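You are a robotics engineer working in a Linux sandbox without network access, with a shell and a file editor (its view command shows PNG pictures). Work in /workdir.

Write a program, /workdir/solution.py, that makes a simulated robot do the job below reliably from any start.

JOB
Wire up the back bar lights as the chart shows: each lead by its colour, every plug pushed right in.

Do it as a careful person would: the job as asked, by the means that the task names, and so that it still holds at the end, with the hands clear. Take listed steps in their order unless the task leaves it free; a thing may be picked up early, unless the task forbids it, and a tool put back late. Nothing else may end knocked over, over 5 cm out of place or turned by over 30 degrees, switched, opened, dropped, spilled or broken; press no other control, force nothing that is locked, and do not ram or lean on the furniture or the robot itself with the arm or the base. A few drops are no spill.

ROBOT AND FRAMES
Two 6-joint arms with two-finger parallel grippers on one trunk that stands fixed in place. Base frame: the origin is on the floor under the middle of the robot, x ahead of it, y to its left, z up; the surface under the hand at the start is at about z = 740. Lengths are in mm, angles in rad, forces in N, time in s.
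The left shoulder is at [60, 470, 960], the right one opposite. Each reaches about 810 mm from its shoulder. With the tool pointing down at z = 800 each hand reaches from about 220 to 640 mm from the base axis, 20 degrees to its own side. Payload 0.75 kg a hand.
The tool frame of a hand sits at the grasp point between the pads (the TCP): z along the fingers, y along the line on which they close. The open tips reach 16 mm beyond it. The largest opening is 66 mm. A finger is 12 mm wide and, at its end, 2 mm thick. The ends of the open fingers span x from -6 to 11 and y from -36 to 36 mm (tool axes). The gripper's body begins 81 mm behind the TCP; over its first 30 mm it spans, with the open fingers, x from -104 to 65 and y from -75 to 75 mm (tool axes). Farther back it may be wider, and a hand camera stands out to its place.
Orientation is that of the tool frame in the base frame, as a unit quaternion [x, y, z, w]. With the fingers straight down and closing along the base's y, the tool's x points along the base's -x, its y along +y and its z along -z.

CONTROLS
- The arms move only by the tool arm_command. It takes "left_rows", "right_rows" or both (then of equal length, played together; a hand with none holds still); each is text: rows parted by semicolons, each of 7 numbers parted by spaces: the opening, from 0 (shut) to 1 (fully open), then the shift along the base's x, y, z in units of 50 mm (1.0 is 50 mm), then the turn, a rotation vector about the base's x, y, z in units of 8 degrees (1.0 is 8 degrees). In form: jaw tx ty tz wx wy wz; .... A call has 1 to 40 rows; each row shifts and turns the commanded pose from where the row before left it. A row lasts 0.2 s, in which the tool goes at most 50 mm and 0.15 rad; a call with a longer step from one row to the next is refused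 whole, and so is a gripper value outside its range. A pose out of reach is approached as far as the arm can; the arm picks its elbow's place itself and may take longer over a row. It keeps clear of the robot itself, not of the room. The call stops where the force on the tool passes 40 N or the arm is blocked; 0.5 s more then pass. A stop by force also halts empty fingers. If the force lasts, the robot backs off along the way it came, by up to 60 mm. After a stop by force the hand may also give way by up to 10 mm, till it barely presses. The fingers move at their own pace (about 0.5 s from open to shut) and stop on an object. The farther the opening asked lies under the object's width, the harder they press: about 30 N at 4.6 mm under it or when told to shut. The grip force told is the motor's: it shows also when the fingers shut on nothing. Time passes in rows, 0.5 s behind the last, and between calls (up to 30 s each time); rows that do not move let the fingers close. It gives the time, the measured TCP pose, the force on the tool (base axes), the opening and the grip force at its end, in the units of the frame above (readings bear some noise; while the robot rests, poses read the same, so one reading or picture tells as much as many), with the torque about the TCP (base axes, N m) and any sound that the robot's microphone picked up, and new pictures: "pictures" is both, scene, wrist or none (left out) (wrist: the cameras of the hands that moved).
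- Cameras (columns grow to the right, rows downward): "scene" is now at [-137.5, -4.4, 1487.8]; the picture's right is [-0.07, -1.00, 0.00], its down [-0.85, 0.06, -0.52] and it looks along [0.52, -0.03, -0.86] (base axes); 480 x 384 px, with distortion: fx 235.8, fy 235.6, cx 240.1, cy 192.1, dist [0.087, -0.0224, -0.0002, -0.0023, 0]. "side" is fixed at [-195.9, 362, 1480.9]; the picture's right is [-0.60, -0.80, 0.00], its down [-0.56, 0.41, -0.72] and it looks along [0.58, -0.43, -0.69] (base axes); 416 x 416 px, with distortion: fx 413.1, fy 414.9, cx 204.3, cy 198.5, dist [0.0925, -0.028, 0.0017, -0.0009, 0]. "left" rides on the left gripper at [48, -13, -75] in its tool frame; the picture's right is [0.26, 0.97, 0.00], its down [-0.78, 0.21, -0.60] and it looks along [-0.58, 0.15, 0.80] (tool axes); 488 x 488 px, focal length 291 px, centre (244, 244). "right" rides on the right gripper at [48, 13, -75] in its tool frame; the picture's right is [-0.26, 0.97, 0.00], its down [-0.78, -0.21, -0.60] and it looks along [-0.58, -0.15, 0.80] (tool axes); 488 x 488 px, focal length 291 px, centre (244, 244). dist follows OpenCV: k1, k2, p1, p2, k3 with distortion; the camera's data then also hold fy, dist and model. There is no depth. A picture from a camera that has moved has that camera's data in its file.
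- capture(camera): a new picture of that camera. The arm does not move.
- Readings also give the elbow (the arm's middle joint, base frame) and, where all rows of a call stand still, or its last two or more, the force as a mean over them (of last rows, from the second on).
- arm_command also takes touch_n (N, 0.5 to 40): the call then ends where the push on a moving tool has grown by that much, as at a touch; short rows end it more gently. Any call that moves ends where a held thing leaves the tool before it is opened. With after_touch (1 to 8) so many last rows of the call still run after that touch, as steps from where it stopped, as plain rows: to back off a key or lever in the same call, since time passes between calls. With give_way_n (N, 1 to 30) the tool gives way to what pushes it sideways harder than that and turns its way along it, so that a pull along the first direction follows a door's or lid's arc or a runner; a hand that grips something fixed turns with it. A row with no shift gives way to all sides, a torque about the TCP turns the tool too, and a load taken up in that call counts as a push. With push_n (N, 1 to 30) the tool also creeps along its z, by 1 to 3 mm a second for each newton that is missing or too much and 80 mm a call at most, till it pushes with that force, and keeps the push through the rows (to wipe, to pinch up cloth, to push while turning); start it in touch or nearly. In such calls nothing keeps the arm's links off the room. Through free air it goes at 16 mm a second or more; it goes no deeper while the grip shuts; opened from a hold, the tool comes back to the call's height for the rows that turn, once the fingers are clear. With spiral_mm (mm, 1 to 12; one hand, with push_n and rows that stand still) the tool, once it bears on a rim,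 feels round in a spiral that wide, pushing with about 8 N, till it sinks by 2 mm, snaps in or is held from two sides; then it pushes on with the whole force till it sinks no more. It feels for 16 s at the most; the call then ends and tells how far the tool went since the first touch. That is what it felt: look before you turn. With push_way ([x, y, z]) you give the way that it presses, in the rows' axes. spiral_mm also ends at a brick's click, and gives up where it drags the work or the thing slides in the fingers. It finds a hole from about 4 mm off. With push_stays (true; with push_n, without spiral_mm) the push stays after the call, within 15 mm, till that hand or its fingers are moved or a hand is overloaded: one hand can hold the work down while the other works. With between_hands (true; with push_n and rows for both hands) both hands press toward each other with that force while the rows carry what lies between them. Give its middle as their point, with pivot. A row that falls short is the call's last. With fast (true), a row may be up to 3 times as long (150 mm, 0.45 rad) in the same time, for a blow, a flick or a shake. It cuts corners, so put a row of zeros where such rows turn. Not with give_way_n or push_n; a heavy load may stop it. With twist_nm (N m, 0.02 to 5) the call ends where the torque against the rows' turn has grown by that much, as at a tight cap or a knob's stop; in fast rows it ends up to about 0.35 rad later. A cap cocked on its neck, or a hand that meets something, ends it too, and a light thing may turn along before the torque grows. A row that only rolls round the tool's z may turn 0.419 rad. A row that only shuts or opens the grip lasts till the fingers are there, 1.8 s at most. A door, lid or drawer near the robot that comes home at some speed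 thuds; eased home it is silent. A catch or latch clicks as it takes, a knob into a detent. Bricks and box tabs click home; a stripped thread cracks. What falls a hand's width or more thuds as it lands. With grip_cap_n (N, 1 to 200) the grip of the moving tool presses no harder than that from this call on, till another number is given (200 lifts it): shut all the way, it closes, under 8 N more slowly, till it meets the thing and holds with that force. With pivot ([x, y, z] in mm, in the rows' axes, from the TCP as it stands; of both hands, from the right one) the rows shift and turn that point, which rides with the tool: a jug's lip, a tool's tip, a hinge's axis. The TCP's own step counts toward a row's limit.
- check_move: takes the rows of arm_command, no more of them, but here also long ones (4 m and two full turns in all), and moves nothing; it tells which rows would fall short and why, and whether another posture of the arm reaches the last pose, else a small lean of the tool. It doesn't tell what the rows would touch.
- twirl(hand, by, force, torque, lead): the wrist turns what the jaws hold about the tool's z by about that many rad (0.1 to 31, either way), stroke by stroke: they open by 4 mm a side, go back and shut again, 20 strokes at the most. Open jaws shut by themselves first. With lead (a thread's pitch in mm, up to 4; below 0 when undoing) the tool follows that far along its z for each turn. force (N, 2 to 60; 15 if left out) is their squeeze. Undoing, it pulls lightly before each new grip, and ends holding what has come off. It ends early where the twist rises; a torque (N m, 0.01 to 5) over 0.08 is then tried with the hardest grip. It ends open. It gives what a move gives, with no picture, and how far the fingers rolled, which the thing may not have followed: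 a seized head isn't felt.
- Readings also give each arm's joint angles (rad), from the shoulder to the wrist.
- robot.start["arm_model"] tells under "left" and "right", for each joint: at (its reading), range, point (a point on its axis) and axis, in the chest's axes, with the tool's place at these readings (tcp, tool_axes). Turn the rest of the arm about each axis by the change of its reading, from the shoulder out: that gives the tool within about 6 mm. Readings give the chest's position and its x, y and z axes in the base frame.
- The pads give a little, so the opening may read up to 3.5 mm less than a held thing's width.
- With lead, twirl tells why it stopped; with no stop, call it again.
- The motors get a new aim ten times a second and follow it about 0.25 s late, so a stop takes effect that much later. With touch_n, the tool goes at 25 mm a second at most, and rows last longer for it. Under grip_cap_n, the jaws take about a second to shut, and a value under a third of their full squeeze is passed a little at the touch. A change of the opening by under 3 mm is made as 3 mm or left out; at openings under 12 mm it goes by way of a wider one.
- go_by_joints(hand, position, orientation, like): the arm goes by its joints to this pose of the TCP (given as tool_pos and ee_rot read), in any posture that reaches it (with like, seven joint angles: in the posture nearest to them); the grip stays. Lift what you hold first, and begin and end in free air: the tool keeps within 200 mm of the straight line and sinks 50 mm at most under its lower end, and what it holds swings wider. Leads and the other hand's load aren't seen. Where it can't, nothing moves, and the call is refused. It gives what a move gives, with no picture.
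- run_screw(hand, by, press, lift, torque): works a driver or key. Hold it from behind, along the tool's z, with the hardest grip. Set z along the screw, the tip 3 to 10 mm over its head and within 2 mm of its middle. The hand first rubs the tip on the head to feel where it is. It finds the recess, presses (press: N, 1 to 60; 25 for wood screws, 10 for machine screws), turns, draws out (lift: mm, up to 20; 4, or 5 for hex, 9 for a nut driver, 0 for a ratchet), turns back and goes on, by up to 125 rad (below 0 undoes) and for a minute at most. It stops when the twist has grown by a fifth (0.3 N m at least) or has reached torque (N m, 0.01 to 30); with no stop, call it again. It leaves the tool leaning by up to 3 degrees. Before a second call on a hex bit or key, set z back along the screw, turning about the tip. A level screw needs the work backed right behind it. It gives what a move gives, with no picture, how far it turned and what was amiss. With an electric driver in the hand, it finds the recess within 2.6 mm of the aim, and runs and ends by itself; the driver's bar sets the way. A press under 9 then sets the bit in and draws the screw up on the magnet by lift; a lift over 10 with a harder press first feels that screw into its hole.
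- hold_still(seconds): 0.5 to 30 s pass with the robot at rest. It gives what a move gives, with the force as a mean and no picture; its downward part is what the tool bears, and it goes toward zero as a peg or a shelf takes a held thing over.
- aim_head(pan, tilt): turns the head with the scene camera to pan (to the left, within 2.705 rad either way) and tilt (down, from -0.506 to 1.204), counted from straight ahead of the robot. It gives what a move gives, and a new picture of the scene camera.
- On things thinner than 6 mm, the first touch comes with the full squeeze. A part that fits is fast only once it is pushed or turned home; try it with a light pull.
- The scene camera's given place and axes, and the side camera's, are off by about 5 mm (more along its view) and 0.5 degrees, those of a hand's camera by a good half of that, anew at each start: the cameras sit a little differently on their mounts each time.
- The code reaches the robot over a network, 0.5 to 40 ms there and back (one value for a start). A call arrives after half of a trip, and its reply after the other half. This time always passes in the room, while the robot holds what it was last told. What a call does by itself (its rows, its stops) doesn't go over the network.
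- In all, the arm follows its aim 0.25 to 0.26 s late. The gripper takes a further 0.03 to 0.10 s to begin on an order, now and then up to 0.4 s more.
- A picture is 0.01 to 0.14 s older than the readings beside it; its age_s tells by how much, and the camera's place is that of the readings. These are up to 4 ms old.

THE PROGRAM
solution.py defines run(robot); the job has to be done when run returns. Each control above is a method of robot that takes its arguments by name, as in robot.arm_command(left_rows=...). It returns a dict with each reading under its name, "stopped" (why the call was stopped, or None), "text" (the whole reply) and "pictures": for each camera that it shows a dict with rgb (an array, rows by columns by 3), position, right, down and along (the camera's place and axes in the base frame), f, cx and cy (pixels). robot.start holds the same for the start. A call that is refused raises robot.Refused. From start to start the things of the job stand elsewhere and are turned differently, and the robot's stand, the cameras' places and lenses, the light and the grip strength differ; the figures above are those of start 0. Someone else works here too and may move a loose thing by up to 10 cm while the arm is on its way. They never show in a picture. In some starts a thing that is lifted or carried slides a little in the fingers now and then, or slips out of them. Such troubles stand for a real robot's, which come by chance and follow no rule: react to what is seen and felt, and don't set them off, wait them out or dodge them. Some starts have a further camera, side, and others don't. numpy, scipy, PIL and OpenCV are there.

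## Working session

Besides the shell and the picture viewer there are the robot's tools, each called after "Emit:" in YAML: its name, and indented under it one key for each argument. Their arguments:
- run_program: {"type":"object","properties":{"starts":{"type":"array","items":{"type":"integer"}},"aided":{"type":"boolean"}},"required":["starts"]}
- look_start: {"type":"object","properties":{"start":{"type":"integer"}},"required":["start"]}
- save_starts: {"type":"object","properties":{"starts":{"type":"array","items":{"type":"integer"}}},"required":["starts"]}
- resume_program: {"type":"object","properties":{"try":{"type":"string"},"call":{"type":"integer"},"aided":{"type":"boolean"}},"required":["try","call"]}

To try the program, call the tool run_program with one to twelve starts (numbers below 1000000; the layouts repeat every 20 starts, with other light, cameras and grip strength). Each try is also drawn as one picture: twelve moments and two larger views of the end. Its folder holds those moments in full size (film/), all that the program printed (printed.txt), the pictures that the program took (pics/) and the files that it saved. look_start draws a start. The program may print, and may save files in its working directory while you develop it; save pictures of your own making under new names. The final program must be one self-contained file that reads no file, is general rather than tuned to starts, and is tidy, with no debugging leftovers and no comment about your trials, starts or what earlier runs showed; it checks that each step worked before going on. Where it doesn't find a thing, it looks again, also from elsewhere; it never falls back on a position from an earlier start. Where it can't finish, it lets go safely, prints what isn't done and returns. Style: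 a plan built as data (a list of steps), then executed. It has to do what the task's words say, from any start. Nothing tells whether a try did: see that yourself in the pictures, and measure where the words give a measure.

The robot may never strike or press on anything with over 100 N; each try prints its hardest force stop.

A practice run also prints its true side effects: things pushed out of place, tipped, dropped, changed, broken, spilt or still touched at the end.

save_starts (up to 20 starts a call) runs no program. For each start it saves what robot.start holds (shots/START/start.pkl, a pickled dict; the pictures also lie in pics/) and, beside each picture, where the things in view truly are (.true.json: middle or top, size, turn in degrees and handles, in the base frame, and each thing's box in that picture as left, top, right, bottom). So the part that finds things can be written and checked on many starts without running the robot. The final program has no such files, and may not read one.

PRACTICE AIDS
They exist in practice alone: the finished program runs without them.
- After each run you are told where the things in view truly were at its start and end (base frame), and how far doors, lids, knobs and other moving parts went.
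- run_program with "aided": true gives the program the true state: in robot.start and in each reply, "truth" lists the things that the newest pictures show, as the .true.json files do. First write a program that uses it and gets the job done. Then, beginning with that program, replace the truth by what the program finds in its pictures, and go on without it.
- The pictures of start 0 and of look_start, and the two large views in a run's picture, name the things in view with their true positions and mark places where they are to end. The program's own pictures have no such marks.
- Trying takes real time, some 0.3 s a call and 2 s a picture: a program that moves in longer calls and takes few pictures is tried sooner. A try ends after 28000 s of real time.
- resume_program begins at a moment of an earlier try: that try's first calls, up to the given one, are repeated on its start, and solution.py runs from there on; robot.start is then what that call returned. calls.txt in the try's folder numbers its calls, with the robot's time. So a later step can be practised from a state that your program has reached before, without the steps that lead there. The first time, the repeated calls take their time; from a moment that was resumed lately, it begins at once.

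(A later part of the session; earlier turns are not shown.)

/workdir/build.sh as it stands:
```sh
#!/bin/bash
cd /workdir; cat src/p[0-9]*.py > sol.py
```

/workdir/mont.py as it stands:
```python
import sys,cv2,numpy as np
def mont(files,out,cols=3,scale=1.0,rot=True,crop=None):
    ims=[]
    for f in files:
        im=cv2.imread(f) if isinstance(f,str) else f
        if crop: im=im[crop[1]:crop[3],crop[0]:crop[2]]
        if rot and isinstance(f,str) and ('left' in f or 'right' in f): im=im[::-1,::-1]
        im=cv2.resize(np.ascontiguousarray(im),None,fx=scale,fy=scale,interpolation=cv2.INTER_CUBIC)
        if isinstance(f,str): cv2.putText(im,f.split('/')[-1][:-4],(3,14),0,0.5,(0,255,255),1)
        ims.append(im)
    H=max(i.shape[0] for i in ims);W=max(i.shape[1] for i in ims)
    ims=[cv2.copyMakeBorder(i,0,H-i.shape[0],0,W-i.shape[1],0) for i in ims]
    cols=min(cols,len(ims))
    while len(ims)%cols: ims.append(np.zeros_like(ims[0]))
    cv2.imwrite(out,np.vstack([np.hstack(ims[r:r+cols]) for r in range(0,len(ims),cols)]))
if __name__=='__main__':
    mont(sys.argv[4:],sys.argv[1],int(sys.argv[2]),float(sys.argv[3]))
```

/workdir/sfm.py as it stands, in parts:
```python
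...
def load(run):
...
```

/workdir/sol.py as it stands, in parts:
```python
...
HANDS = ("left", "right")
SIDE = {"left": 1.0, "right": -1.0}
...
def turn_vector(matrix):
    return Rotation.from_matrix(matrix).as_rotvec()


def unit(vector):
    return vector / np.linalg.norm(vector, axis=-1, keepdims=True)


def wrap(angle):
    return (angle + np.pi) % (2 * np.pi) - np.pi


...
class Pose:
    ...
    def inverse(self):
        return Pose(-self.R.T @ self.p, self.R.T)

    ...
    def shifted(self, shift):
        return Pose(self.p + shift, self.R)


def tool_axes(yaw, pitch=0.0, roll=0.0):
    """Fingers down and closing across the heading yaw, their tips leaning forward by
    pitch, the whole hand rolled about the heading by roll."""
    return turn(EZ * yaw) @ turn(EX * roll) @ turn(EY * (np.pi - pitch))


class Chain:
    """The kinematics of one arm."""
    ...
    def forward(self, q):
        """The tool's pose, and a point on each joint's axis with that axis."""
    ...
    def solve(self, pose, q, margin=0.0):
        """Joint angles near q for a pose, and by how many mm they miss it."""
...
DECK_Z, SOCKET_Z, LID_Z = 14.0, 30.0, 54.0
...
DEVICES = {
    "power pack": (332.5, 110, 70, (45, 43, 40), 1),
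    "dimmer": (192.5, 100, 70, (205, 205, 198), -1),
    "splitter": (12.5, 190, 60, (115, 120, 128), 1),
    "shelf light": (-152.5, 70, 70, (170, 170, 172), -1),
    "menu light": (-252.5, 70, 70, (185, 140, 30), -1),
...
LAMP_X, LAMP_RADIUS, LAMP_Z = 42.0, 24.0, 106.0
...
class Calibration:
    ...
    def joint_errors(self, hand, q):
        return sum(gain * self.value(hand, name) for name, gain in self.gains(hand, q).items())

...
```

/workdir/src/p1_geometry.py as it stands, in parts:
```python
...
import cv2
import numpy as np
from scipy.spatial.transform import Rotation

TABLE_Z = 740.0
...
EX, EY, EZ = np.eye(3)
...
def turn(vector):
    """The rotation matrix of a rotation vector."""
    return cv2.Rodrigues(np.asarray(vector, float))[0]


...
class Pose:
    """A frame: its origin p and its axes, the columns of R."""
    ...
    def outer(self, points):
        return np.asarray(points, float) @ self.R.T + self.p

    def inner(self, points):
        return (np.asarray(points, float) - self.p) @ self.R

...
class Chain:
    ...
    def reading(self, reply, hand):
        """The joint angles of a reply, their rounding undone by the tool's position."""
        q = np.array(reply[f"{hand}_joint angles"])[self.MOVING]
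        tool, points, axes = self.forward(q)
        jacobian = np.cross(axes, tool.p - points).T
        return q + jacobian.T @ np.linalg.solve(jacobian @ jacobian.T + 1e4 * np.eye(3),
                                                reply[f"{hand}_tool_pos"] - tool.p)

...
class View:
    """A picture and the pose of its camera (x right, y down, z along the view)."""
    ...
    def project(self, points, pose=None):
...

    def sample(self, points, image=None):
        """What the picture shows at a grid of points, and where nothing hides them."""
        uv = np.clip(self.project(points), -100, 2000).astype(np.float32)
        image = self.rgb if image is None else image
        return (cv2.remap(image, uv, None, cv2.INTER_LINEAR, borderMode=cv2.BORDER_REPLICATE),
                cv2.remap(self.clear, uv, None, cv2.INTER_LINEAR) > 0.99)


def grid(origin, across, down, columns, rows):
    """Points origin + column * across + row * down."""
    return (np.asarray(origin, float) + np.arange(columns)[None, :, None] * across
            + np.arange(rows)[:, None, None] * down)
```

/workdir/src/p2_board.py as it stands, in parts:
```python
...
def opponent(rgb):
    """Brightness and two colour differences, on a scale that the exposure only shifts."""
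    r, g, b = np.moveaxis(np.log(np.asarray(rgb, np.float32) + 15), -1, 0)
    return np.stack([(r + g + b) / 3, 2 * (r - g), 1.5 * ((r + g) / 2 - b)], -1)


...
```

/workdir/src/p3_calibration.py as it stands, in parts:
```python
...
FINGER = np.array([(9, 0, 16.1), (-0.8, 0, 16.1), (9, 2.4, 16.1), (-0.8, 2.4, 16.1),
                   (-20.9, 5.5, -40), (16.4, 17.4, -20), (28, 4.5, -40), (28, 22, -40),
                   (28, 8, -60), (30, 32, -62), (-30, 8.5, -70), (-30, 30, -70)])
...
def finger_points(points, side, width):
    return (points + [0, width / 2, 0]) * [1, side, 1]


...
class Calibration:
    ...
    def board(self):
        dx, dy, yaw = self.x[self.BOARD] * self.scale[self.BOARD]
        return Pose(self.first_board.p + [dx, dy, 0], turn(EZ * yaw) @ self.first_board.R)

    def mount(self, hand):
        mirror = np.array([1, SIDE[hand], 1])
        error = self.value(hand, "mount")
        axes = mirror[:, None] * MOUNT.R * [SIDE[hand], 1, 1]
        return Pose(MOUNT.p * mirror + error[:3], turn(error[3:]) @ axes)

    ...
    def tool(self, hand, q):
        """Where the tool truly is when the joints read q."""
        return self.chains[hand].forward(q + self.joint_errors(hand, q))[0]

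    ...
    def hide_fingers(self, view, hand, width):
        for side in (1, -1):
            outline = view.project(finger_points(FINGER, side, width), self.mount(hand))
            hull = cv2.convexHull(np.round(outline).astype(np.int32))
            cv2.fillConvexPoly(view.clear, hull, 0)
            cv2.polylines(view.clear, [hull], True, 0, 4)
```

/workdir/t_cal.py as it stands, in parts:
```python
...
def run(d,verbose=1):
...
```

```bash
cd /workdir; python3 - <<'E'
s=open('/workdir/src/p1_geometry.py').read()
s=s.replace("import numpy as np\n","import numpy as np\nfrom scipy.optimize import minimize\n")
s=s.replace('''    def sample(self, points, image=None):''','''    def hide(self, corners, pose=None):
        """Marks the picture as unusable where a convex solid shows."""
        ahead = (pose or self.pose).inner(corners)[:, 2] > 3
        if ahead.sum() > 2:
            outline = np.clip(self.project(corners[ahead], pose), -8000, 8000)
            hull = cv2.convexHull(np.round(outline).astype(np.int32))
            cv2.fillConvexPoly(self.clear, hull, 0)
            cv2.polylines(self.clear, [hull], True, 0, 3)

    def sample(self, points, image=None):''')
s+='''def box(xs, ys, zs):
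    return np.array([(x, y, z) for x in xs for y in ys for z in zs], float)


'''
open('/workdir/src/p1_geometry.py','w').write(s)
s=open('/workdir/src/p3_calibration.py').read()
i=s.index('            outline = view.project(finger_points')
s=s[:i]+"            view.hide(finger_points(FINGER, side, width), self.mount(hand))\n\n\n"
open('/workdir/src/p3_calibration.py','w').write(s)
E
cat > src/p4_plugs.py <<'E'
# ---------------------------------------------------------------- the leads
# A plug's frame: origin in the middle of its body, x toward its pin.

PLUG_RADIUS, PLUG_FRONT, PLUG_TIP = 6.5, 13.0, 23.0
COLOURS = ("black", "white", "red", "blue", "yellow")


def lathe(*rings):
    angles = np.linspace(0, 2 * np.pi, 20, endpoint=False)
    return np.array([(x, radius * np.cos(a), radius * np.sin(a))
                     for x, radius in rings for a in angles])


BODY = lathe((PLUG_FRONT, PLUG_RADIUS), (-11.8, PLUG_RADIUS), (-13, 5.3))
TAIL = lathe((-13, 4.0), (-23, 2.8))
PIN = lathe((PLUG_FRONT, 3.2), (PLUG_TIP, 3.0))
CORD = lathe((-23, 2.2), (-33, 2.2))
SURROUND = lathe((PLUG_FRONT + 4, 10.5), (-15, 10.5))


def plug_pose(middle, yaw):
    return Pose(middle, turn(EZ * yaw))


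def yaw_of(pose):
    return np.arctan2(pose.R[1, 0], pose.R[0, 0])


def lead_evidence(view, table):
    """For each lead a map that is 1 where its colour shows, -1 on the bare table and 0
    where something else may hide it. table is the table's colour."""
    light, red, yellow = np.moveaxis(opponent(cv2.GaussianBlur(view.rgb, (0, 0), 0.6)) - table, -1, 0)
    bare = view.clear * np.exp(-(red / 0.2) ** 2 - (yellow / 0.16) ** 2) + 1e-3
    def blur(image):
        small = cv2.resize(image, None, fx=1 / 8, fy=1 / 8, interpolation=cv2.INTER_AREA)
        return cv2.resize(cv2.GaussianBlur(small, (0, 0), 3), image.shape[::-1])
    light = light - blur(light * bare) / blur(bare)
    neutral = (0.5 - np.hypot(red + 0.15, yellow + 0.3)) / 0.1
    maps = {
        "red": (red - 0.8) / 0.4,
        "blue": (-yellow - 0.85) / 0.3,
        "yellow": (yellow - 0.65 - np.maximum(red - 0.3, 0)) / 0.3,
        "white": np.minimum((light / 0.5 - yellow / 0.3 - 1) / 0.5, neutral),
        "black": np.minimum((-light / 0.75 - yellow / 0.4 - 1) / 0.4, neutral),
    }
    maps = {colour: np.clip(value, -1, 1).astype(np.float32) for colour, value in maps.items()}
    covers = {colour: cv2.dilate(np.uint8(maps[colour] > 0), np.ones((3, 3))) == 0
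              for colour in ("red", "blue", "yellow")}
    for colour in ("black", "white"):
        maps[colour][~np.all(list(covers.values()), 0)] = -1
    anything = np.max(list(maps.values()), 0)
    return {colour: view.clear * np.where(value < 0, np.maximum(value, np.minimum(anything, 0) - 0.15),
                                          value)
            for colour, value in maps.items()}


class Silhouette:
    """Compares a plug's outline with the evidence for its colour near a first guess."""

    def __init__(self, view, evidence, guess, reach):
        self.view = view
        pixels = view.project(guess.outer(box((-33 - reach, 23 + reach), (-11 - reach, 11 + reach),
                                              (-11, 11))))
        self.corner = np.clip(pixels.min(0), -40, 520)
        size = np.clip(pixels.max(0), -30, 530) - self.corner
        self.zoom = 4.0 * max(view.pose.inner(guess.p)[2], 30) / view.focal[0]
        self.evidence = cv2.warpAffine(
            evidence, np.c_[np.eye(2), -self.corner] * self.zoom,
            tuple(np.maximum(size * self.zoom, 8).astype(int)))

    def draw(self, pose, *parts):
        mask = np.zeros(self.evidence.shape, np.float32)
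        for points, value in parts:
            outline = (self.view.project(pose.outer(points)) - self.corner) * self.zoom
            hull = cv2.convexHull(np.round(np.clip(outline, -2000, 2000) * 16).astype(np.int32))
            cv2.fillConvexPoly(mask, hull, value, cv2.LINE_8, 4)
        return mask

    def covered(self, pose):
        """The evidence that the plug explains, roughly in square mm."""
        mask = self.draw(pose, (TAIL, 1), (BODY, 1))
        return float(np.vdot(mask, self.evidence)) / 16

    def fit(self, guess, freedoms, stiffness):
        """The best pose. Each freedom is a shift and a turn in the guess's frame, of the
        size that costs stiffness square mm of evidence."""
        def pose(x):
            move = x @ freedoms
            return guess * Pose(move[:3], turn(move[3:]))
        x = np.zeros(len(freedoms))
        for step in (0.6, 0.2):
            x = minimize(lambda x: stiffness * x @ x - self.covered(pose(x)), x, method="Nelder-Mead",
                         options={"initial_simplex": x + step * np.eye(len(x) + 1, len(x)),
                                  "xatol": 0.01, "fatol": 0.2}).x
        return pose(x)

    def shares(self, pose):
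        """The mean evidence on the body, on the tail and cord, and around the body."""
        mask = self.draw(pose, (SURROUND, 3), (PIN, 0), (CORD, 2), (TAIL, 2), (BODY, 1))
        return [float(self.evidence[mask == k].sum() / max((mask == k).sum(), 1)) for k in (1, 2, 3)]


LYING = np.array([[3, 0, 0, 0, 0, 0], [0, 3, 0, 0, 0, 0], [0, 0, 0, 0, 0, 0.2]])


def fit_lying(view, evidence, guess):
    """A plug on the table near the guess, and how well it matches (1 at best)."""
    silhouette = Silhouette(view, evidence, guess, 8)
    pose = silhouette.fit(guess, LYING, 1.0)
    body, tail, around = silhouette.shares(pose)
    return pose, 0.6 * body + 0.4 * tail - max(around + 0.4, 0)


def plug_patterns():
    """How a plug looks from above, a cell to the mm, at each of its headings."""
    x, y = np.meshgrid(np.arange(32, -33, -1), np.arange(32, -33, -1), indexing="ij")
    yaws = np.radians(np.arange(0, 360, 10))
    along = np.multiply.outer(np.cos(yaws), x) + np.multiply.outer(np.sin(yaws), y)
    aside = np.abs(np.multiply.outer(np.cos(yaws), y) - np.multiply.outer(np.sin(yaws), x))
    body = (np.abs(along) < 13) & (aside < 6.5)
    tail = (along <= -13) & (along > -31) & (aside < 2.8)
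    around = (np.abs(along) < 19) & (aside < 10.5) & ~body & (aside > 3.5)
    ahead = (along > 23) & (along < 31) & (aside < 3)
    return yaws, (body + 1.5 * tail - 0.6 * around - 1.0 * ahead).astype(np.float32)


PLUG_YAWS, PLUG_PATTERNS = plug_patterns()


def find_plugs(view, evidence, centre, reach):
    """The plugs of one colour that lie on the table within reach (x, y) of a place."""
    size = 2 * np.array(reach, int) + 65
    corner = np.array([*(np.array(centre[:2]) + size // 2), TABLE_Z + PLUG_RADIUS])
    top, _ = view.sample(grid(corner, -EY, -EX, size[1], size[0]), evidence)
    top[~_] = 0
    solid = cv2.GaussianBlur(np.maximum(top, 0), (0, 0), 4.5)
    solid[:36], solid[-36:], solid[:, :36], solid[:, -36:] = 0, 0, 0, 0
    plugs = []
    for _ in range(8):
        row, column = np.unravel_index(np.argmax(solid), solid.shape)
        if solid[row, column] < 0.55:
            break
        around = cv2.getRectSubPix(top, (81, 81), (float(column), float(row)))
        scores = np.array([cv2.matchTemplate(around, pattern, cv2.TM_CCORR) for pattern in PLUG_PATTERNS])
        turned, down, across = np.unravel_index(np.argmax(scores), scores.shape)
        cv2.circle(solid, (int(column), int(row)), 11, 0, -1)
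        guess = plug_pose(corner - [row + down - 8, column + across - 8, 0], PLUG_YAWS[turned])
        if scores.max() > 250 and all(np.linalg.norm(guess.p - plug.p) > 9 for plug, _ in plugs):
            plugs.append(fit_lying(view, evidence, guess))
    return plugs


def hide_board(view, board):
    for y, width, depth, _, _ in DEVICES.values():
        view.hide(board.outer(box((0, depth), (y - width / 2, y + width / 2), (DECK_Z, LID_Z))))


def table_colour(view, board):
    """The colour of the table in front of the board, if enough of it is in sight."""
    colours, seen = view.sample(board.outer(grid([-15, 420, 0], -4 * EY, -4 * EX, 210, 55)))
    return np.median(opponent(colours[seen]), 0) if seen.sum() > 300 else None


E
./build.sh; cat > t_plug.py <<'E'
from t_cal import *
import json
from mont import mont
d=sys.argv[1];n=d.split('start')[1]
st,C,O,L=run(d,0)
T=[t for t in json.load(open(f'shots/{int(n)%20}/pics/000_scene.true.json'))['things'] if 'plug' in t['name']]
ims=[];R=[];t0=time.time()
for i,l in enumerate(L):
    h=l['h'];r=l['r']
    if h not in r.get('pictures',{}) or l['tag']!='sfm' or r[h+'_tool_pos'][2]<795: continue
    q=C.chains[h].reading(r,h);v=View(r['pictures'][h]);C.hide_fingers(v,h,r[h+'_width']);v.pose=C.tool(h,q)*C.mount(h)
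    hide_board(v,C.board);tb=table_colour(v,C.board)
    if tb is None: continue
    E=lead_evidence(v,tb);im=np.uint8(v.rgb[:,:,::-1]).copy()
    for c in COLOURS:
        for p,s in find_plugs(v,E[c],v.pose.p*[0,1,0]+[310,0,0],(140,250)):
            e=min((np.array(t['centre'])-p.p for t in T if c in t['name']),key=np.linalg.norm)
            R.append((i,c,s,e,np.linalg.norm(p.p-v.pose.p)))
            for part in (BODY,TAIL): cv2.polylines(im,[cv2.convexHull(np.int32(v.project(p.outer(part))*16))],True,(0,255,0) if s>.5 else (255,0,255),1,cv2.LINE_AA,4)
    if len(R) and i%9==2:
        e=np.dstack([E['white'],E['black'],np.max([E[c] for c in('red','blue','yellow')],0)])
        ims+=[im[::-1,::-1],np.uint8(127+127*e)[::-1,::-1]]
print(time.time()-t0)
for c in COLOURS:
    g=[x for x in R if x[1]==c and np.linalg.norm(x[3])<8];b=[x for x in R if x[1]==c and np.linalg.norm(x[3])>=8]
    if g: print(c,len(g),'score',np.percentile([x[2] for x in g],[0,10,50]),'err',np.mean([x[3] for x in g],0),np.std([x[3] for x in g],0),'bad',[(x[0],round(x[2],2),int(np.linalg.norm(x[3])),int(x[4])) for x in b if x[2]>.3])
mont(ims[:12],'v/a.png',4)
E
python3 t_plug.py runs/003_start0;python3 t_plug.py runs/003_start7
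```

```text
12.672840118408203
black 14 score [0.49 0.52 0.85] err [-2.42  0.49 -0.5 ] [0.63 1.46 0.  ] bad [(38, 0.6, 21, 204), (133, 0.61, 8, 240), (150, 0.42, 22, 273)]
white 8 score [0.39 0.45 0.77] err [ 0.24 -1.27 -0.5 ] [0.35 2.51 0.  ] bad [(11, 0.82, 24, 146), (11, 0.45, 29, 144), (12, 0.81, 25, 220), (12, 0.45, 29, 218), (15, 0.8, 28, 175), (15, 0.44, 33, 172), (16, 0.78, 28, 242), (20, 0.8, 28, 258), (23, 0.79, 28, 239), (23, 0.8, 28, 240), (23, 0.4, 30, 238), (27, 0.94, 29, 128), (28, 0.95, 29, 184), (31, 0.8, 62, 106), (32, 0.92, 63, 177), (36, 0.95, 63, 165), (38, 0.9, 61, 183), (39, 0.36, 57, 157), (40, 0.84, 62, 184), (40, 0.55, 60, 183), (41, 0.75, 50, 180), (41, 0.47, 58, 179), (42, 0.38, 216, 219), (146, 0.31, 442, 353), (146, 0.35, 440, 352), (146, 0.35, 440, 352), (150, 0.66, 58, 301)]
red 33 score [0.18 0.38 0.89] err [-0.02  0.81 -0.5 ] [0.62 2.87 0.  ] bad [(43, 0.41, 10, 196)]
blue 10 score [0.22 0.4  0.78] err [-2.7  -1.98 -0.5 ] [0.94 2.04 0.  ] bad []
yellow 10 score [0.12 0.32 0.83] err [-2.94  0.3  -0.1 ] [1.18 2.25 0.49] bad [(38, 0.38, 14, 129), (146, 0.7, 10, 277)]
14.43492341041565
black 21 score [0.2  0.44 0.81] err [ 3.94 -1.41 -0.5 ] [0.83 1.5  0.  ] bad [(134, 0.52, 8, 243), (150, 0.5, 177, 271), (150, 0.39, 180, 268)]
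white 8 score [0.51 0.62 0.74] err [ 2.61 -4.25 -0.5 ] [3.14 1.92 0.  ] bad [(32, 0.93, 46, 190), (36, 0.91, 46, 183), (38, 0.94, 46, 153), (38, 0.62, 44, 151), (39, 0.85, 47, 267), (40, 0.91, 47, 163), (42, 0.77, 46, 142), (42, 0.32, 190, 256), (138, 0.9, 47, 275), (142, 0.32, 47, 246), (148, 0.76, 45, 314), (150, 0.67, 45, 321)]
red 9 score [0.35 0.36 0.9 ] err [ 0.54 -3.34 -0.5 ] [1.71 2.77 0.  ] bad [(11, 0.5, 12, 136), (12, 0.5, 13, 210), (15, 0.93, 19, 165), (15, 0.52, 25, 162), (16, 0.94, 20, 222), (19, 0.59, 24, 190), (19, 0.59, 24, 190), (20, 0.93, 19, 234), (23, 0.92, 20, 212), (23, 0.42, 23, 210), (24, 0.92, 20, 259), (24, 0.45, 23, 256), (27, 0.31, 27, 242), (27, 0.31, 27, 242), (32, 0.7, 66, 293), (39, 0.88, 65, 188), (39, 0.44, 72, 190), (41, 0.9, 65, 202), (41, 0.45, 71, 203), (42, 0.88, 65, 269), (42, 0.33, 67, 267), (43, 0.46, 65, 164), (112, 0.32, 47, 165), (114, 0.51, 49, 234), (116, 0.59, 48, 132), (117, 0.47, 49, 168), (118, 0.94, 49, 232), (119, 0.78, 49, 116), (120, 0.88, 48, 143), (120, 0.56, 41, 141), (121, 0.93, 48, 179), (122, 0.93, 48, 238), (123, 0.94, 48, 116), (124, 0.92, 48, 142), (124, 0.51, 43, 140), (125, 0.95, 48, 169), (126, 0.95, 49, 233), (127, 0.92, 47, 145), (128, 0.9, 47, 171), (128, 0.42, 45, 169), (129, 0.94, 48, 187), (130, 0.94, 48, 258), (131, 0.57, 44, 136), (133, 0.92, 48, 230), (133, 0.48, 44, 227), (134, 0.94, 48, 251), (135, 0.89, 47, 208), (135, 0.38, 46, 207), (136, 0.9, 48, 260), (136, 0.91, 48, 260), (136, 0.91, 48, 260), (137, 0.92, 48, 256), (137, 0.46, 45, 253), (138, 0.93, 48, 297), (141, 0.92, 48, 305), (142, 0.93, 48, 321), (144, 0.9, 48, 275), (144, 0.45, 45, 272), (146, 0.89, 48, 285), (147, 0.9, 49, 219), (149, 0.89, 47, 236), (151, 0.89, 47, 225)]
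blue 9 score [0.3  0.48 0.85] err [ 1.96 -0.31 -0.5 ] [0.25 1.52 0.  ] bad []
yellow 14 score [0.18 0.39 0.86] err [ 2.16 -1.01 -0.5 ] [0.47 3.3  0.  ] bad []
```

View /workdir/v/a.png

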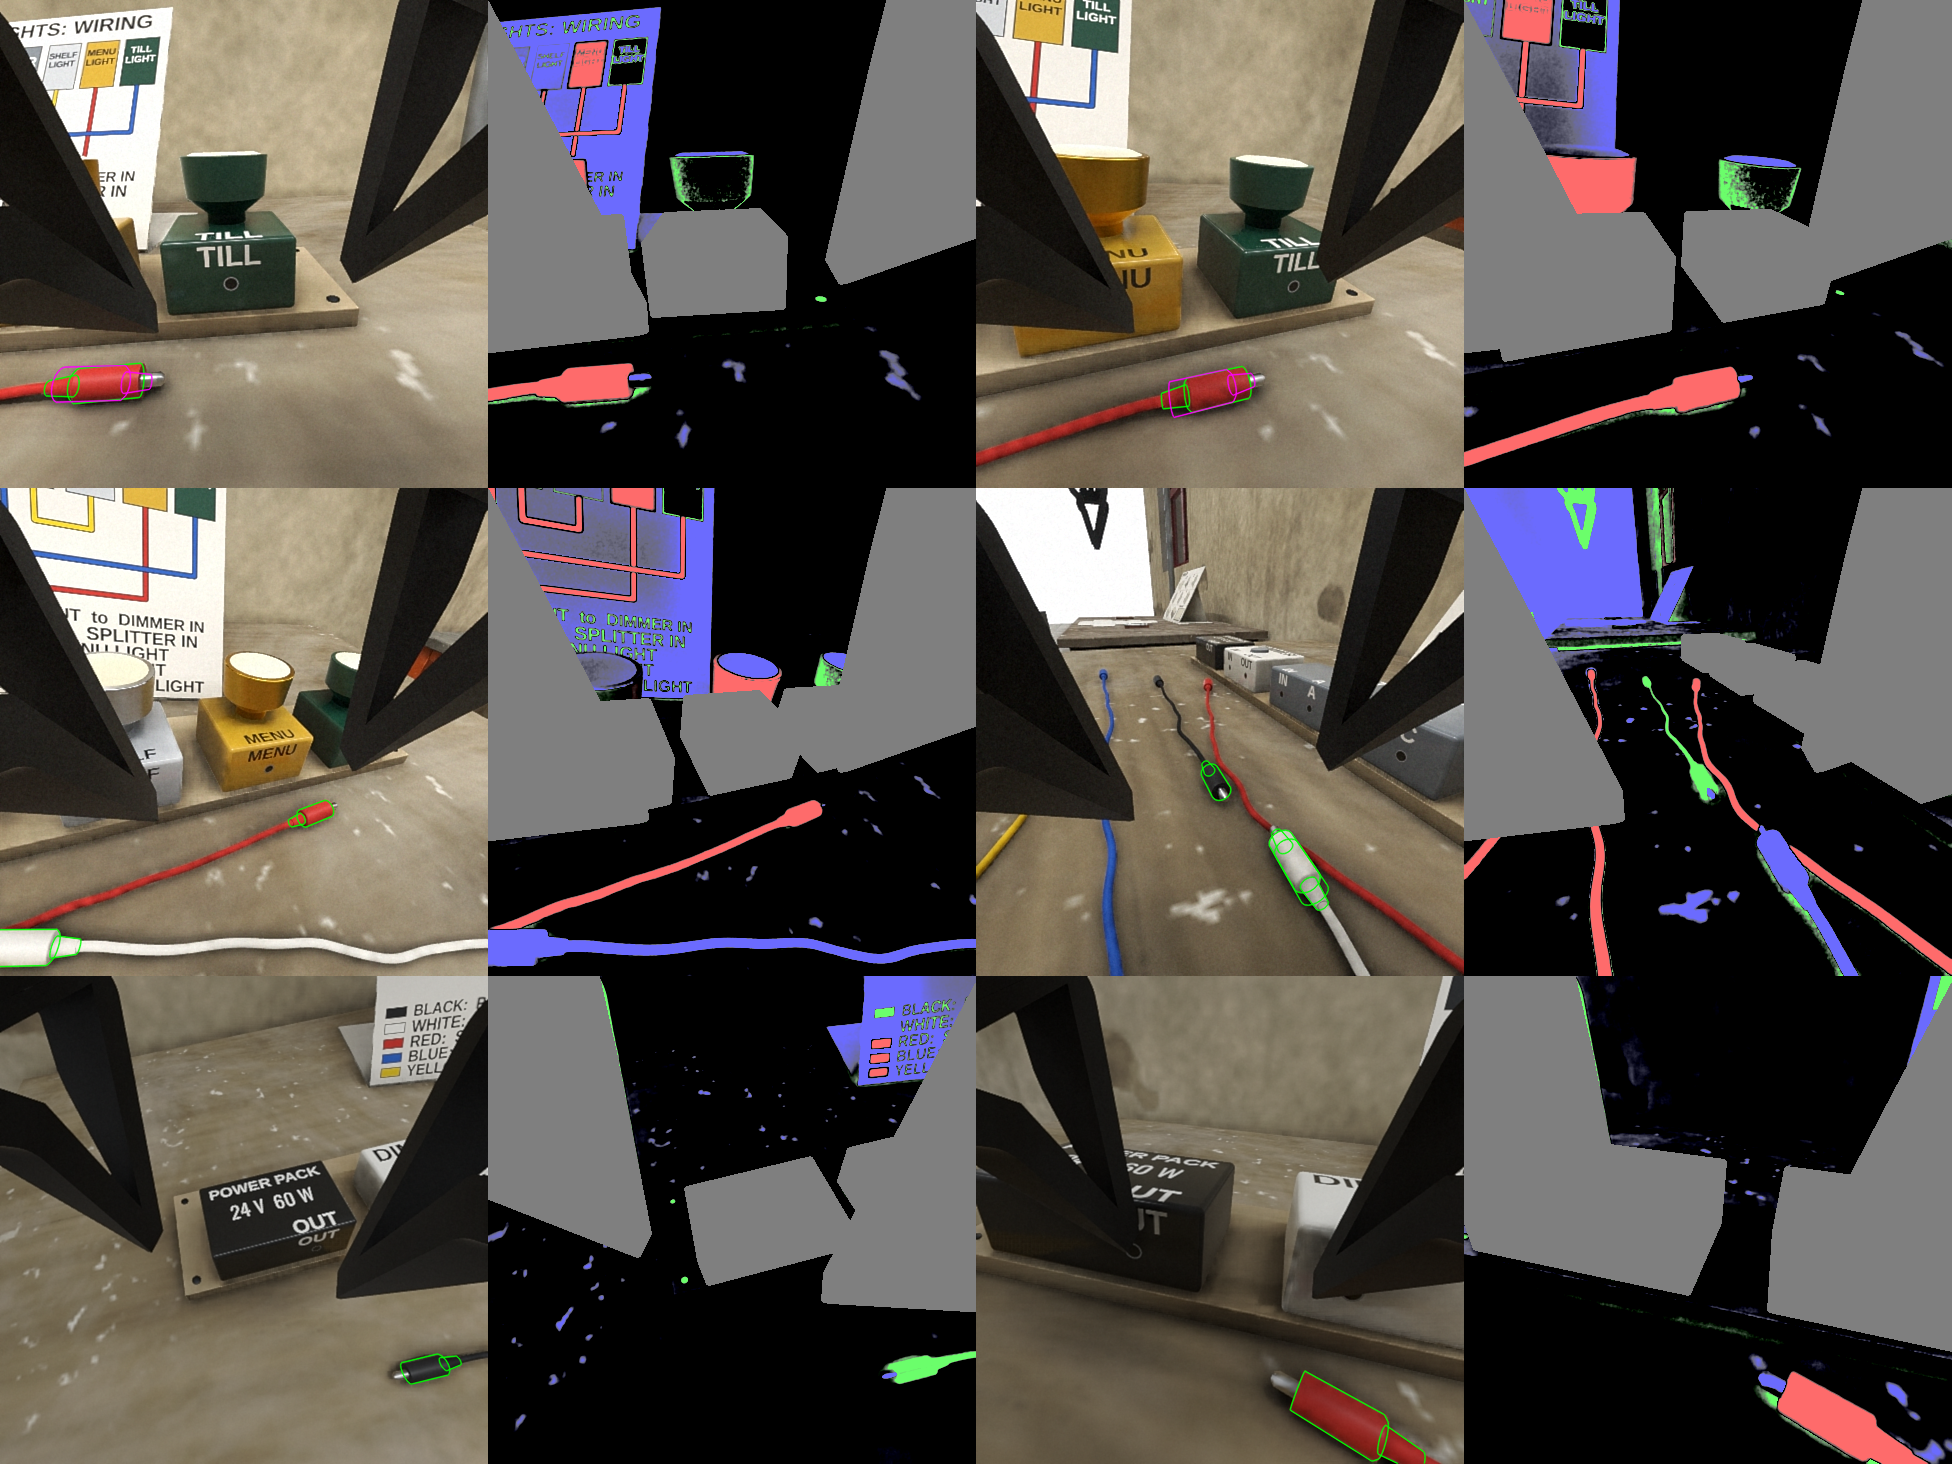

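```bash
cd /workdir; cat > t_grip.py <<'E'
from t_cal import *
from mont import mont
st,L=pickle.load(open('runs/005_start13/log.pkl','rb'))
ims=[]
B=[box((-22,22),(-75,75),(-81,-111)),box((25,75),(-25,25),(-62,-115)),box((-104,0),(-25,25),(-81,-111))]
for i,l in enumerate(L):
    r=l['r']
    if l['tag']=='jaw': continue
    for c,pic in r.get('pictures',{}).items():
        v=View(pic)
        for h in HANDS:
            if h==c: continue
            T=Pose(r[h+'_tool_pos'],Rotation.from_quat(r[h+'_ee_rot']).as_matrix());m=T.outer([0,0,-70]);u=v.project(m);z=v.pose.inner(m)[2]
            if 0<z<520 and np.abs(u-v.centre).max()<190:
                k=z/130*291/v.focal[0]*.8;im=cv2.warpAffine(np.uint8(255*(v.rgb[:,:,::-1]/255)**.5),np.c_[np.eye(2)*k,230-u*k],(460,460),flags=cv2.INTER_CUBIC)
                for b in B: cv2.polylines(im,[cv2.convexHull(np.int32((v.project(T.outer(b))-u)*k+230))],True,(0,0,255),1)
                ims.append(im[::-1,::-1] if c in HANDS else im)
print(len(ims));mont(ims[:12],'v/a.png',4)
E
python3 t_grip.py
```

```text
5
```

View /workdir/v/a.png

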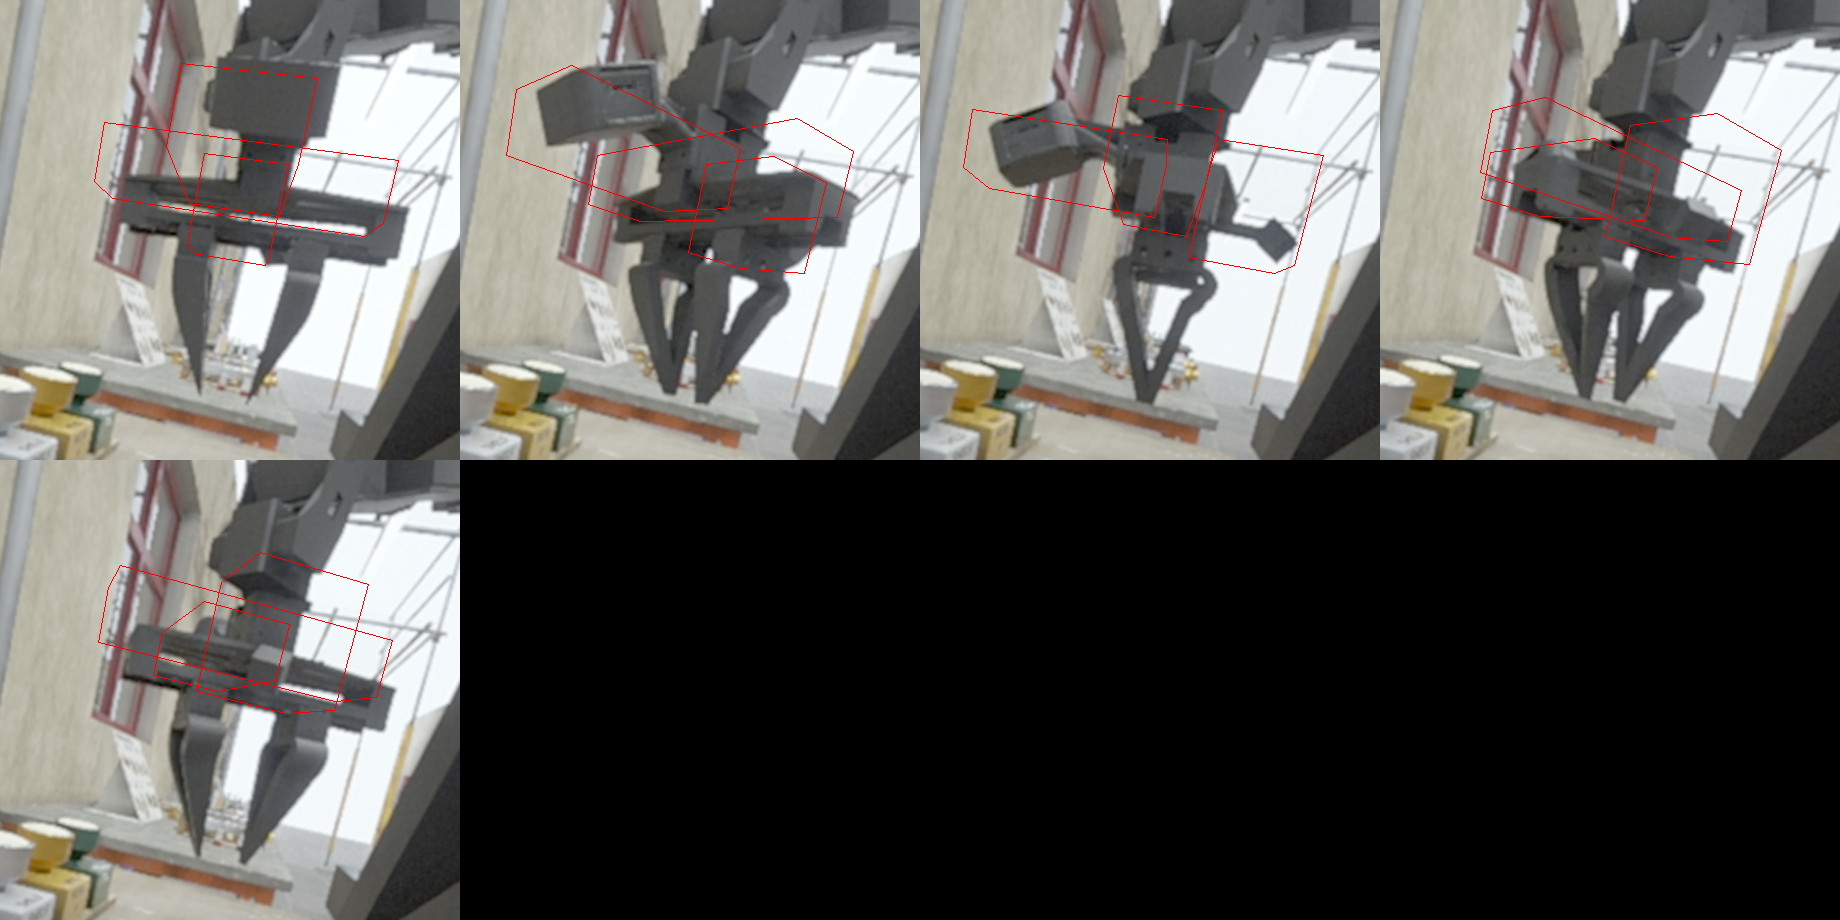

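```bash
cd /workdir; cat > src/p5_arm.py <<'E'
# ---------------------------------------------------------------- moving an arm

FULL_WIDTH = 66.0
PLINTH_X, PLINTH_Z = 165.0, 835.0
HAND_BODY = np.vstack([box((-22, 22), np.linspace(-75, 75, 7), (-81, -111)),
                       box((45, 65), (-25, 0, 25), (-66, -92)),
                       box((-104, -80, -55), (-24, 0, 24), (-88, -135)),
                       box((-35, 35), (-35, 35), (-160, -230))])
FINGER_SKIN = np.vstack([FINGER, *[np.linspace(FINGER[a], FINGER[b], 7)
                                   for a, b in ((1, 4), (2, 5), (3, 11), (5, 7))]])


class Trouble(Exception):
    """A step didn't work out as meant."""


def finger_skins(width):
    return np.vstack([finger_points(FINGER_SKIN, side, width) for side in (1, -1)])


def clearance(points, board):
    """How far points stay from the board, the things on it and the robot's plinth."""
    local = board.inner(points)
    blocks = [((-5, -415, -50), (75, 415, DECK_Z))]
    for name, (y, width, depth, _, _) in DEVICES.items():
        blocks.append(((0, y - width / 2, 0), (depth, y + width / 2, LID_Z)))
        if name.endswith("light"):
            blocks.append(((LAMP_X - LAMP_RADIUS, y - LAMP_RADIUS, 0),
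                           (LAMP_X + LAMP_RADIUS, y + LAMP_RADIUS, LAMP_Z)))
        if name == "dimmer":
            blocks.append(((10, y - 20, 0), (55, y + 20, LID_Z + 24)))
    low, high = np.array(blocks).transpose(1, 0, 2)[:, :, None]
    outside = np.maximum(np.maximum(low - local, local - high), 0)
    plinth = np.hypot(np.maximum(points[:, 0] - PLINTH_X, 0), np.maximum(points[:, 2] - PLINTH_Z, 0))
    return min(np.linalg.norm(outside, axis=-1).min(), plinth.min() - 4)


def between(first, last, shift=40.0, angle=0.12):
    """Poses in even steps from first (left out) to last, the shortest way."""
    twist = turn_vector(last.R @ first.R.T)
    count = int(max(np.linalg.norm(last.p - first.p) / shift, np.linalg.norm(twist) / angle)) + 1
    return [Pose(first.p + (last.p - first.p) * k / count, turn(twist * k / count) @ first.R)
            for k in range(1, count + 1)]


def stroke(target, way, length):
    """Poses that run up to the target along a way and slow down. The joints' friction then
    leaves the same error each time, so a second stroke cancels it."""
    return [target.shifted(-way * length * share) for share in (1, 1, 0.67, 0.4, 0.23, 0.1, 0.03, 0)]


def row_text(rows):
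    return ";".join(" ".join(f"{number:.5f}" for number in row) for row in rows)


class Arm:
    """One arm. All poses given to it are true ones, not those that its motors read."""

    def __init__(self, hand, calibration, start):
        self.hand, self.side, self.calibration = hand, SIDE[hand], calibration
        self.chain = calibration.chains[hand]
        self.opening = FULL_WIDTH
        self.read(start)
        self.easy_q = self.chain.solve(Pose([330, 250 * self.side, 900], tool_axes(0)), self.q)[0]

    def read(self, reply):
        self.q = self.chain.reading(reply, self.hand)
        self.width = reply[f"{self.hand}_width"]

    @property
    def tool(self):
        return self.calibration.tool(self.hand, self.q)

    def stance(self, pose):
        """A pose as x, y, z, yaw, pitch, roll, with the yaw that the wrist gets to."""
        yaw, roll, tip = Rotation.from_matrix(pose.R).as_euler("ZXY")
        dx, dy, _ = pose.p - self.chain.points[0]
        outward = np.arctan2(dy, dx)
        return np.r_[pose.p, outward + wrap(yaw - outward), wrap(np.pi - tip), roll]

    def posture(self, pose, q=None):
        """The joint angles for a pose, or None where it lies too near the arm's limits."""
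        if q is None:
            q = self.easy_q.copy()
            dx, dy, _ = pose.p - self.chain.points[0]
            q = self.chain.solve(Pose(pose.p, tool_axes(np.arctan2(dy, dx))), q)[0]
            q[5] = -self.side * 0 - (self.stance(pose)[3] - np.arctan2(dy, dx)) * self.roll_sense
        q, miss = self.chain.solve(pose, q, 0.07)
        points = self.chain.forward(q)[1]
        stretch = np.linalg.norm(points[4] - points[1])
        return q if miss < 0.5 and stretch < self.MOST_STRETCH and q[4] > 0.3 else None

    def is_clear(self, pose, width, margin):
        points = pose.outer(np.vstack([HAND_BODY, finger_skins(width)]))
        return clearance(points, self.calibration.board) > margin

    def sweep(self, corners):
        """Poses in small steps through a row of poses; the yaw never passes the wrist's stop."""
        poses = []
        for first, last in zip(corners, corners[1:]):
            a, b = self.stance(first), self.stance(last)
            count = int(max(np.linalg.norm((b - a)[:3]) / 35, np.linalg.norm((b - a)[3:]) / 0.11)) + 1
            poses += [Pose(s[:3], tool_axes(*s[3:])) for s in np.linspace(a, b, count + 1)[1:]]
        return poses

    def can_follow(self, poses, q, margin):
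        for pose in poses:
            q, before = self.posture(pose, q), q
            if q is None or np.abs(q - before).max() > 0.45 or not self.is_clear(pose, self.opening, margin):
                return False
        return True

    def route(self, target, height):
        """Poses that lead to the target by way of a safe height."""
        here = self.tool
        def raised(pose, z, inward, upright):
            stance = self.stance(pose)
            toward = unit(np.array([320, 240 * self.side]) - stance[:2])
            return Pose([*(stance[:2] + toward * inward), max(stance[2], z)],
                        tool_axes(stance[3], *stance[4:] * (1 - upright)))
        for lift, inward, upright in ((0, 0, 0), (0, 35, 0.5), (50, 35, 0.5), (0, 0, 1), (30, 70, 1),
                                      (90, 70, 1)):
            corners = [here, raised(here, height, 0, 0), raised(here, height + lift, inward, upright),
                       raised(target, height + lift, inward, upright), raised(target, height, 0, 0), target]
            corners = [a for a, b in zip(corners, corners[1:])
                       if np.linalg.norm(a.p - b.p) + 100 * np.abs(a.R - b.R).max() > 3] + [target]
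            poses = self.sweep([here] + corners[1:]) if len(corners) > 1 else [target]
            ends = [np.minimum(np.linalg.norm(pose.p - here.p), np.linalg.norm(pose.p - target.p)) < 36
                    for pose in poses]
            if self.can_follow([pose for pose, end in zip(poses, ends) if not end], self.q, 14, ends):
                return poses
        raise Trouble(f"the {self.hand} hand finds no way")

    def rows(self, poses):
        """Rows that take the tool through poses, as steps from where it is now."""
        rows, q, last = [], self.q, self.chain.forward(self.q)[0]
        for pose in poses:
            q = self.chain.solve(pose, q)[0]
            error = self.chain.forward(q - self.calibration.joint_errors(self.hand, q))[0]
            reading = error * self.chain.forward(q)[0].inverse() * pose
            for step in between(last, reading, 48, 0.145):
                rows.append([self.opening / FULL_WIDTH, *(step.p - last.p) / 50,
                             *np.degrees(turn_vector(step.R @ last.R.T)) / 8])
                last = step
        return rows

    def rest(self, count):
        return [[self.opening / FULL_WIDTH, 0, 0, 0, 0, 0, 0]] * count


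E
./build.sh; cat > t_k.py <<'E'
from sol import *
import pickle
np.set_printoptions(precision=3,suppress=True,linewidth=190)
st=pickle.load(open('shots/0/start.pkl','rb'))
for h in HANDS:
    c=Chain(st,h);print(c.range.T,c.at);T,P,A=c.forward(np.zeros(6));print(P,A,T.p,T.R)
    q=c.reading(st,h);T,P,A=c.forward(q);print(q,np.linalg.norm(P[2]-P[1]),np.linalg.norm(P[4]-P[2]),np.linalg.norm(T.p-P[4]),T.inner(P[4]))
E
python3 t_k.py
```

```text
[[-3.054 -1.815  0.035 -3.054 -1.833 -3.054]
 [ 3.054  1.222  3.107  3.054  2.199  3.054]] [ 0.721  0.176  1.425 -0.001  1.555  0.718]
[[  60.     470.     911.9  ]
 [  60.     470.     960.   ]
 [ 119.577  470.017 1260.016]
 [ 119.636  470.024 1459.997]
 [ 119.667  469.995 1559.95 ]
 [ 119.611  470.013 1664.662]] [[ 0.  0. -1.]
 [ 0.  1.  0.]
 [ 0.  1. -0.]
 [-0.  0. -1.]
 [-0.  1. -0.]
 [-0. -0. -1.]] [ 119.567  469.988 1759.672] [[ 1.     0.001 -0.001]
 [-0.001  1.     0.   ]
 [ 0.001 -0.     1.   ]]
[ 0.721  0.176  1.426 -0.     1.555  0.717] 305.87451675482873 299.93415943913965 199.7220819041278 [  -0.045    0.06  -199.722]
[[-3.054 -1.815  0.035 -3.054 -1.833 -3.054]
 [ 3.054  1.222  3.107  3.054  2.199  3.054]] [ 0.898  0.237  1.3   -0.001  1.622  0.893]
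[[  60.    -470.     912.   ]
 [  60.    -470.     960.   ]
 [ 119.604 -469.993 1259.982]
 [ 119.542 -469.946 1459.926]
 [ 119.56  -469.993 1559.888]
 [ 119.46  -470.018 1664.702]] [[ 0.  0.  1.]
 [ 0.  1.  0.]
 [ 0.  1.  0.]
 [ 0. -0.  1.]
 [ 0.  1.  0.]
 [-0.  0.  1.]] [ 119.465 -470.093 1759.616] [[ 1.    -0.001 -0.001]
 [ 0.001  1.     0.   ]
 [ 0.001 -0.     1.   ]]
[ 0.898  0.237  1.3   -0.002  1.621  0.894] 305.8462358767882 299.9061353184105 199.72773966743617 [  -0.088    0.02  -199.728]
```

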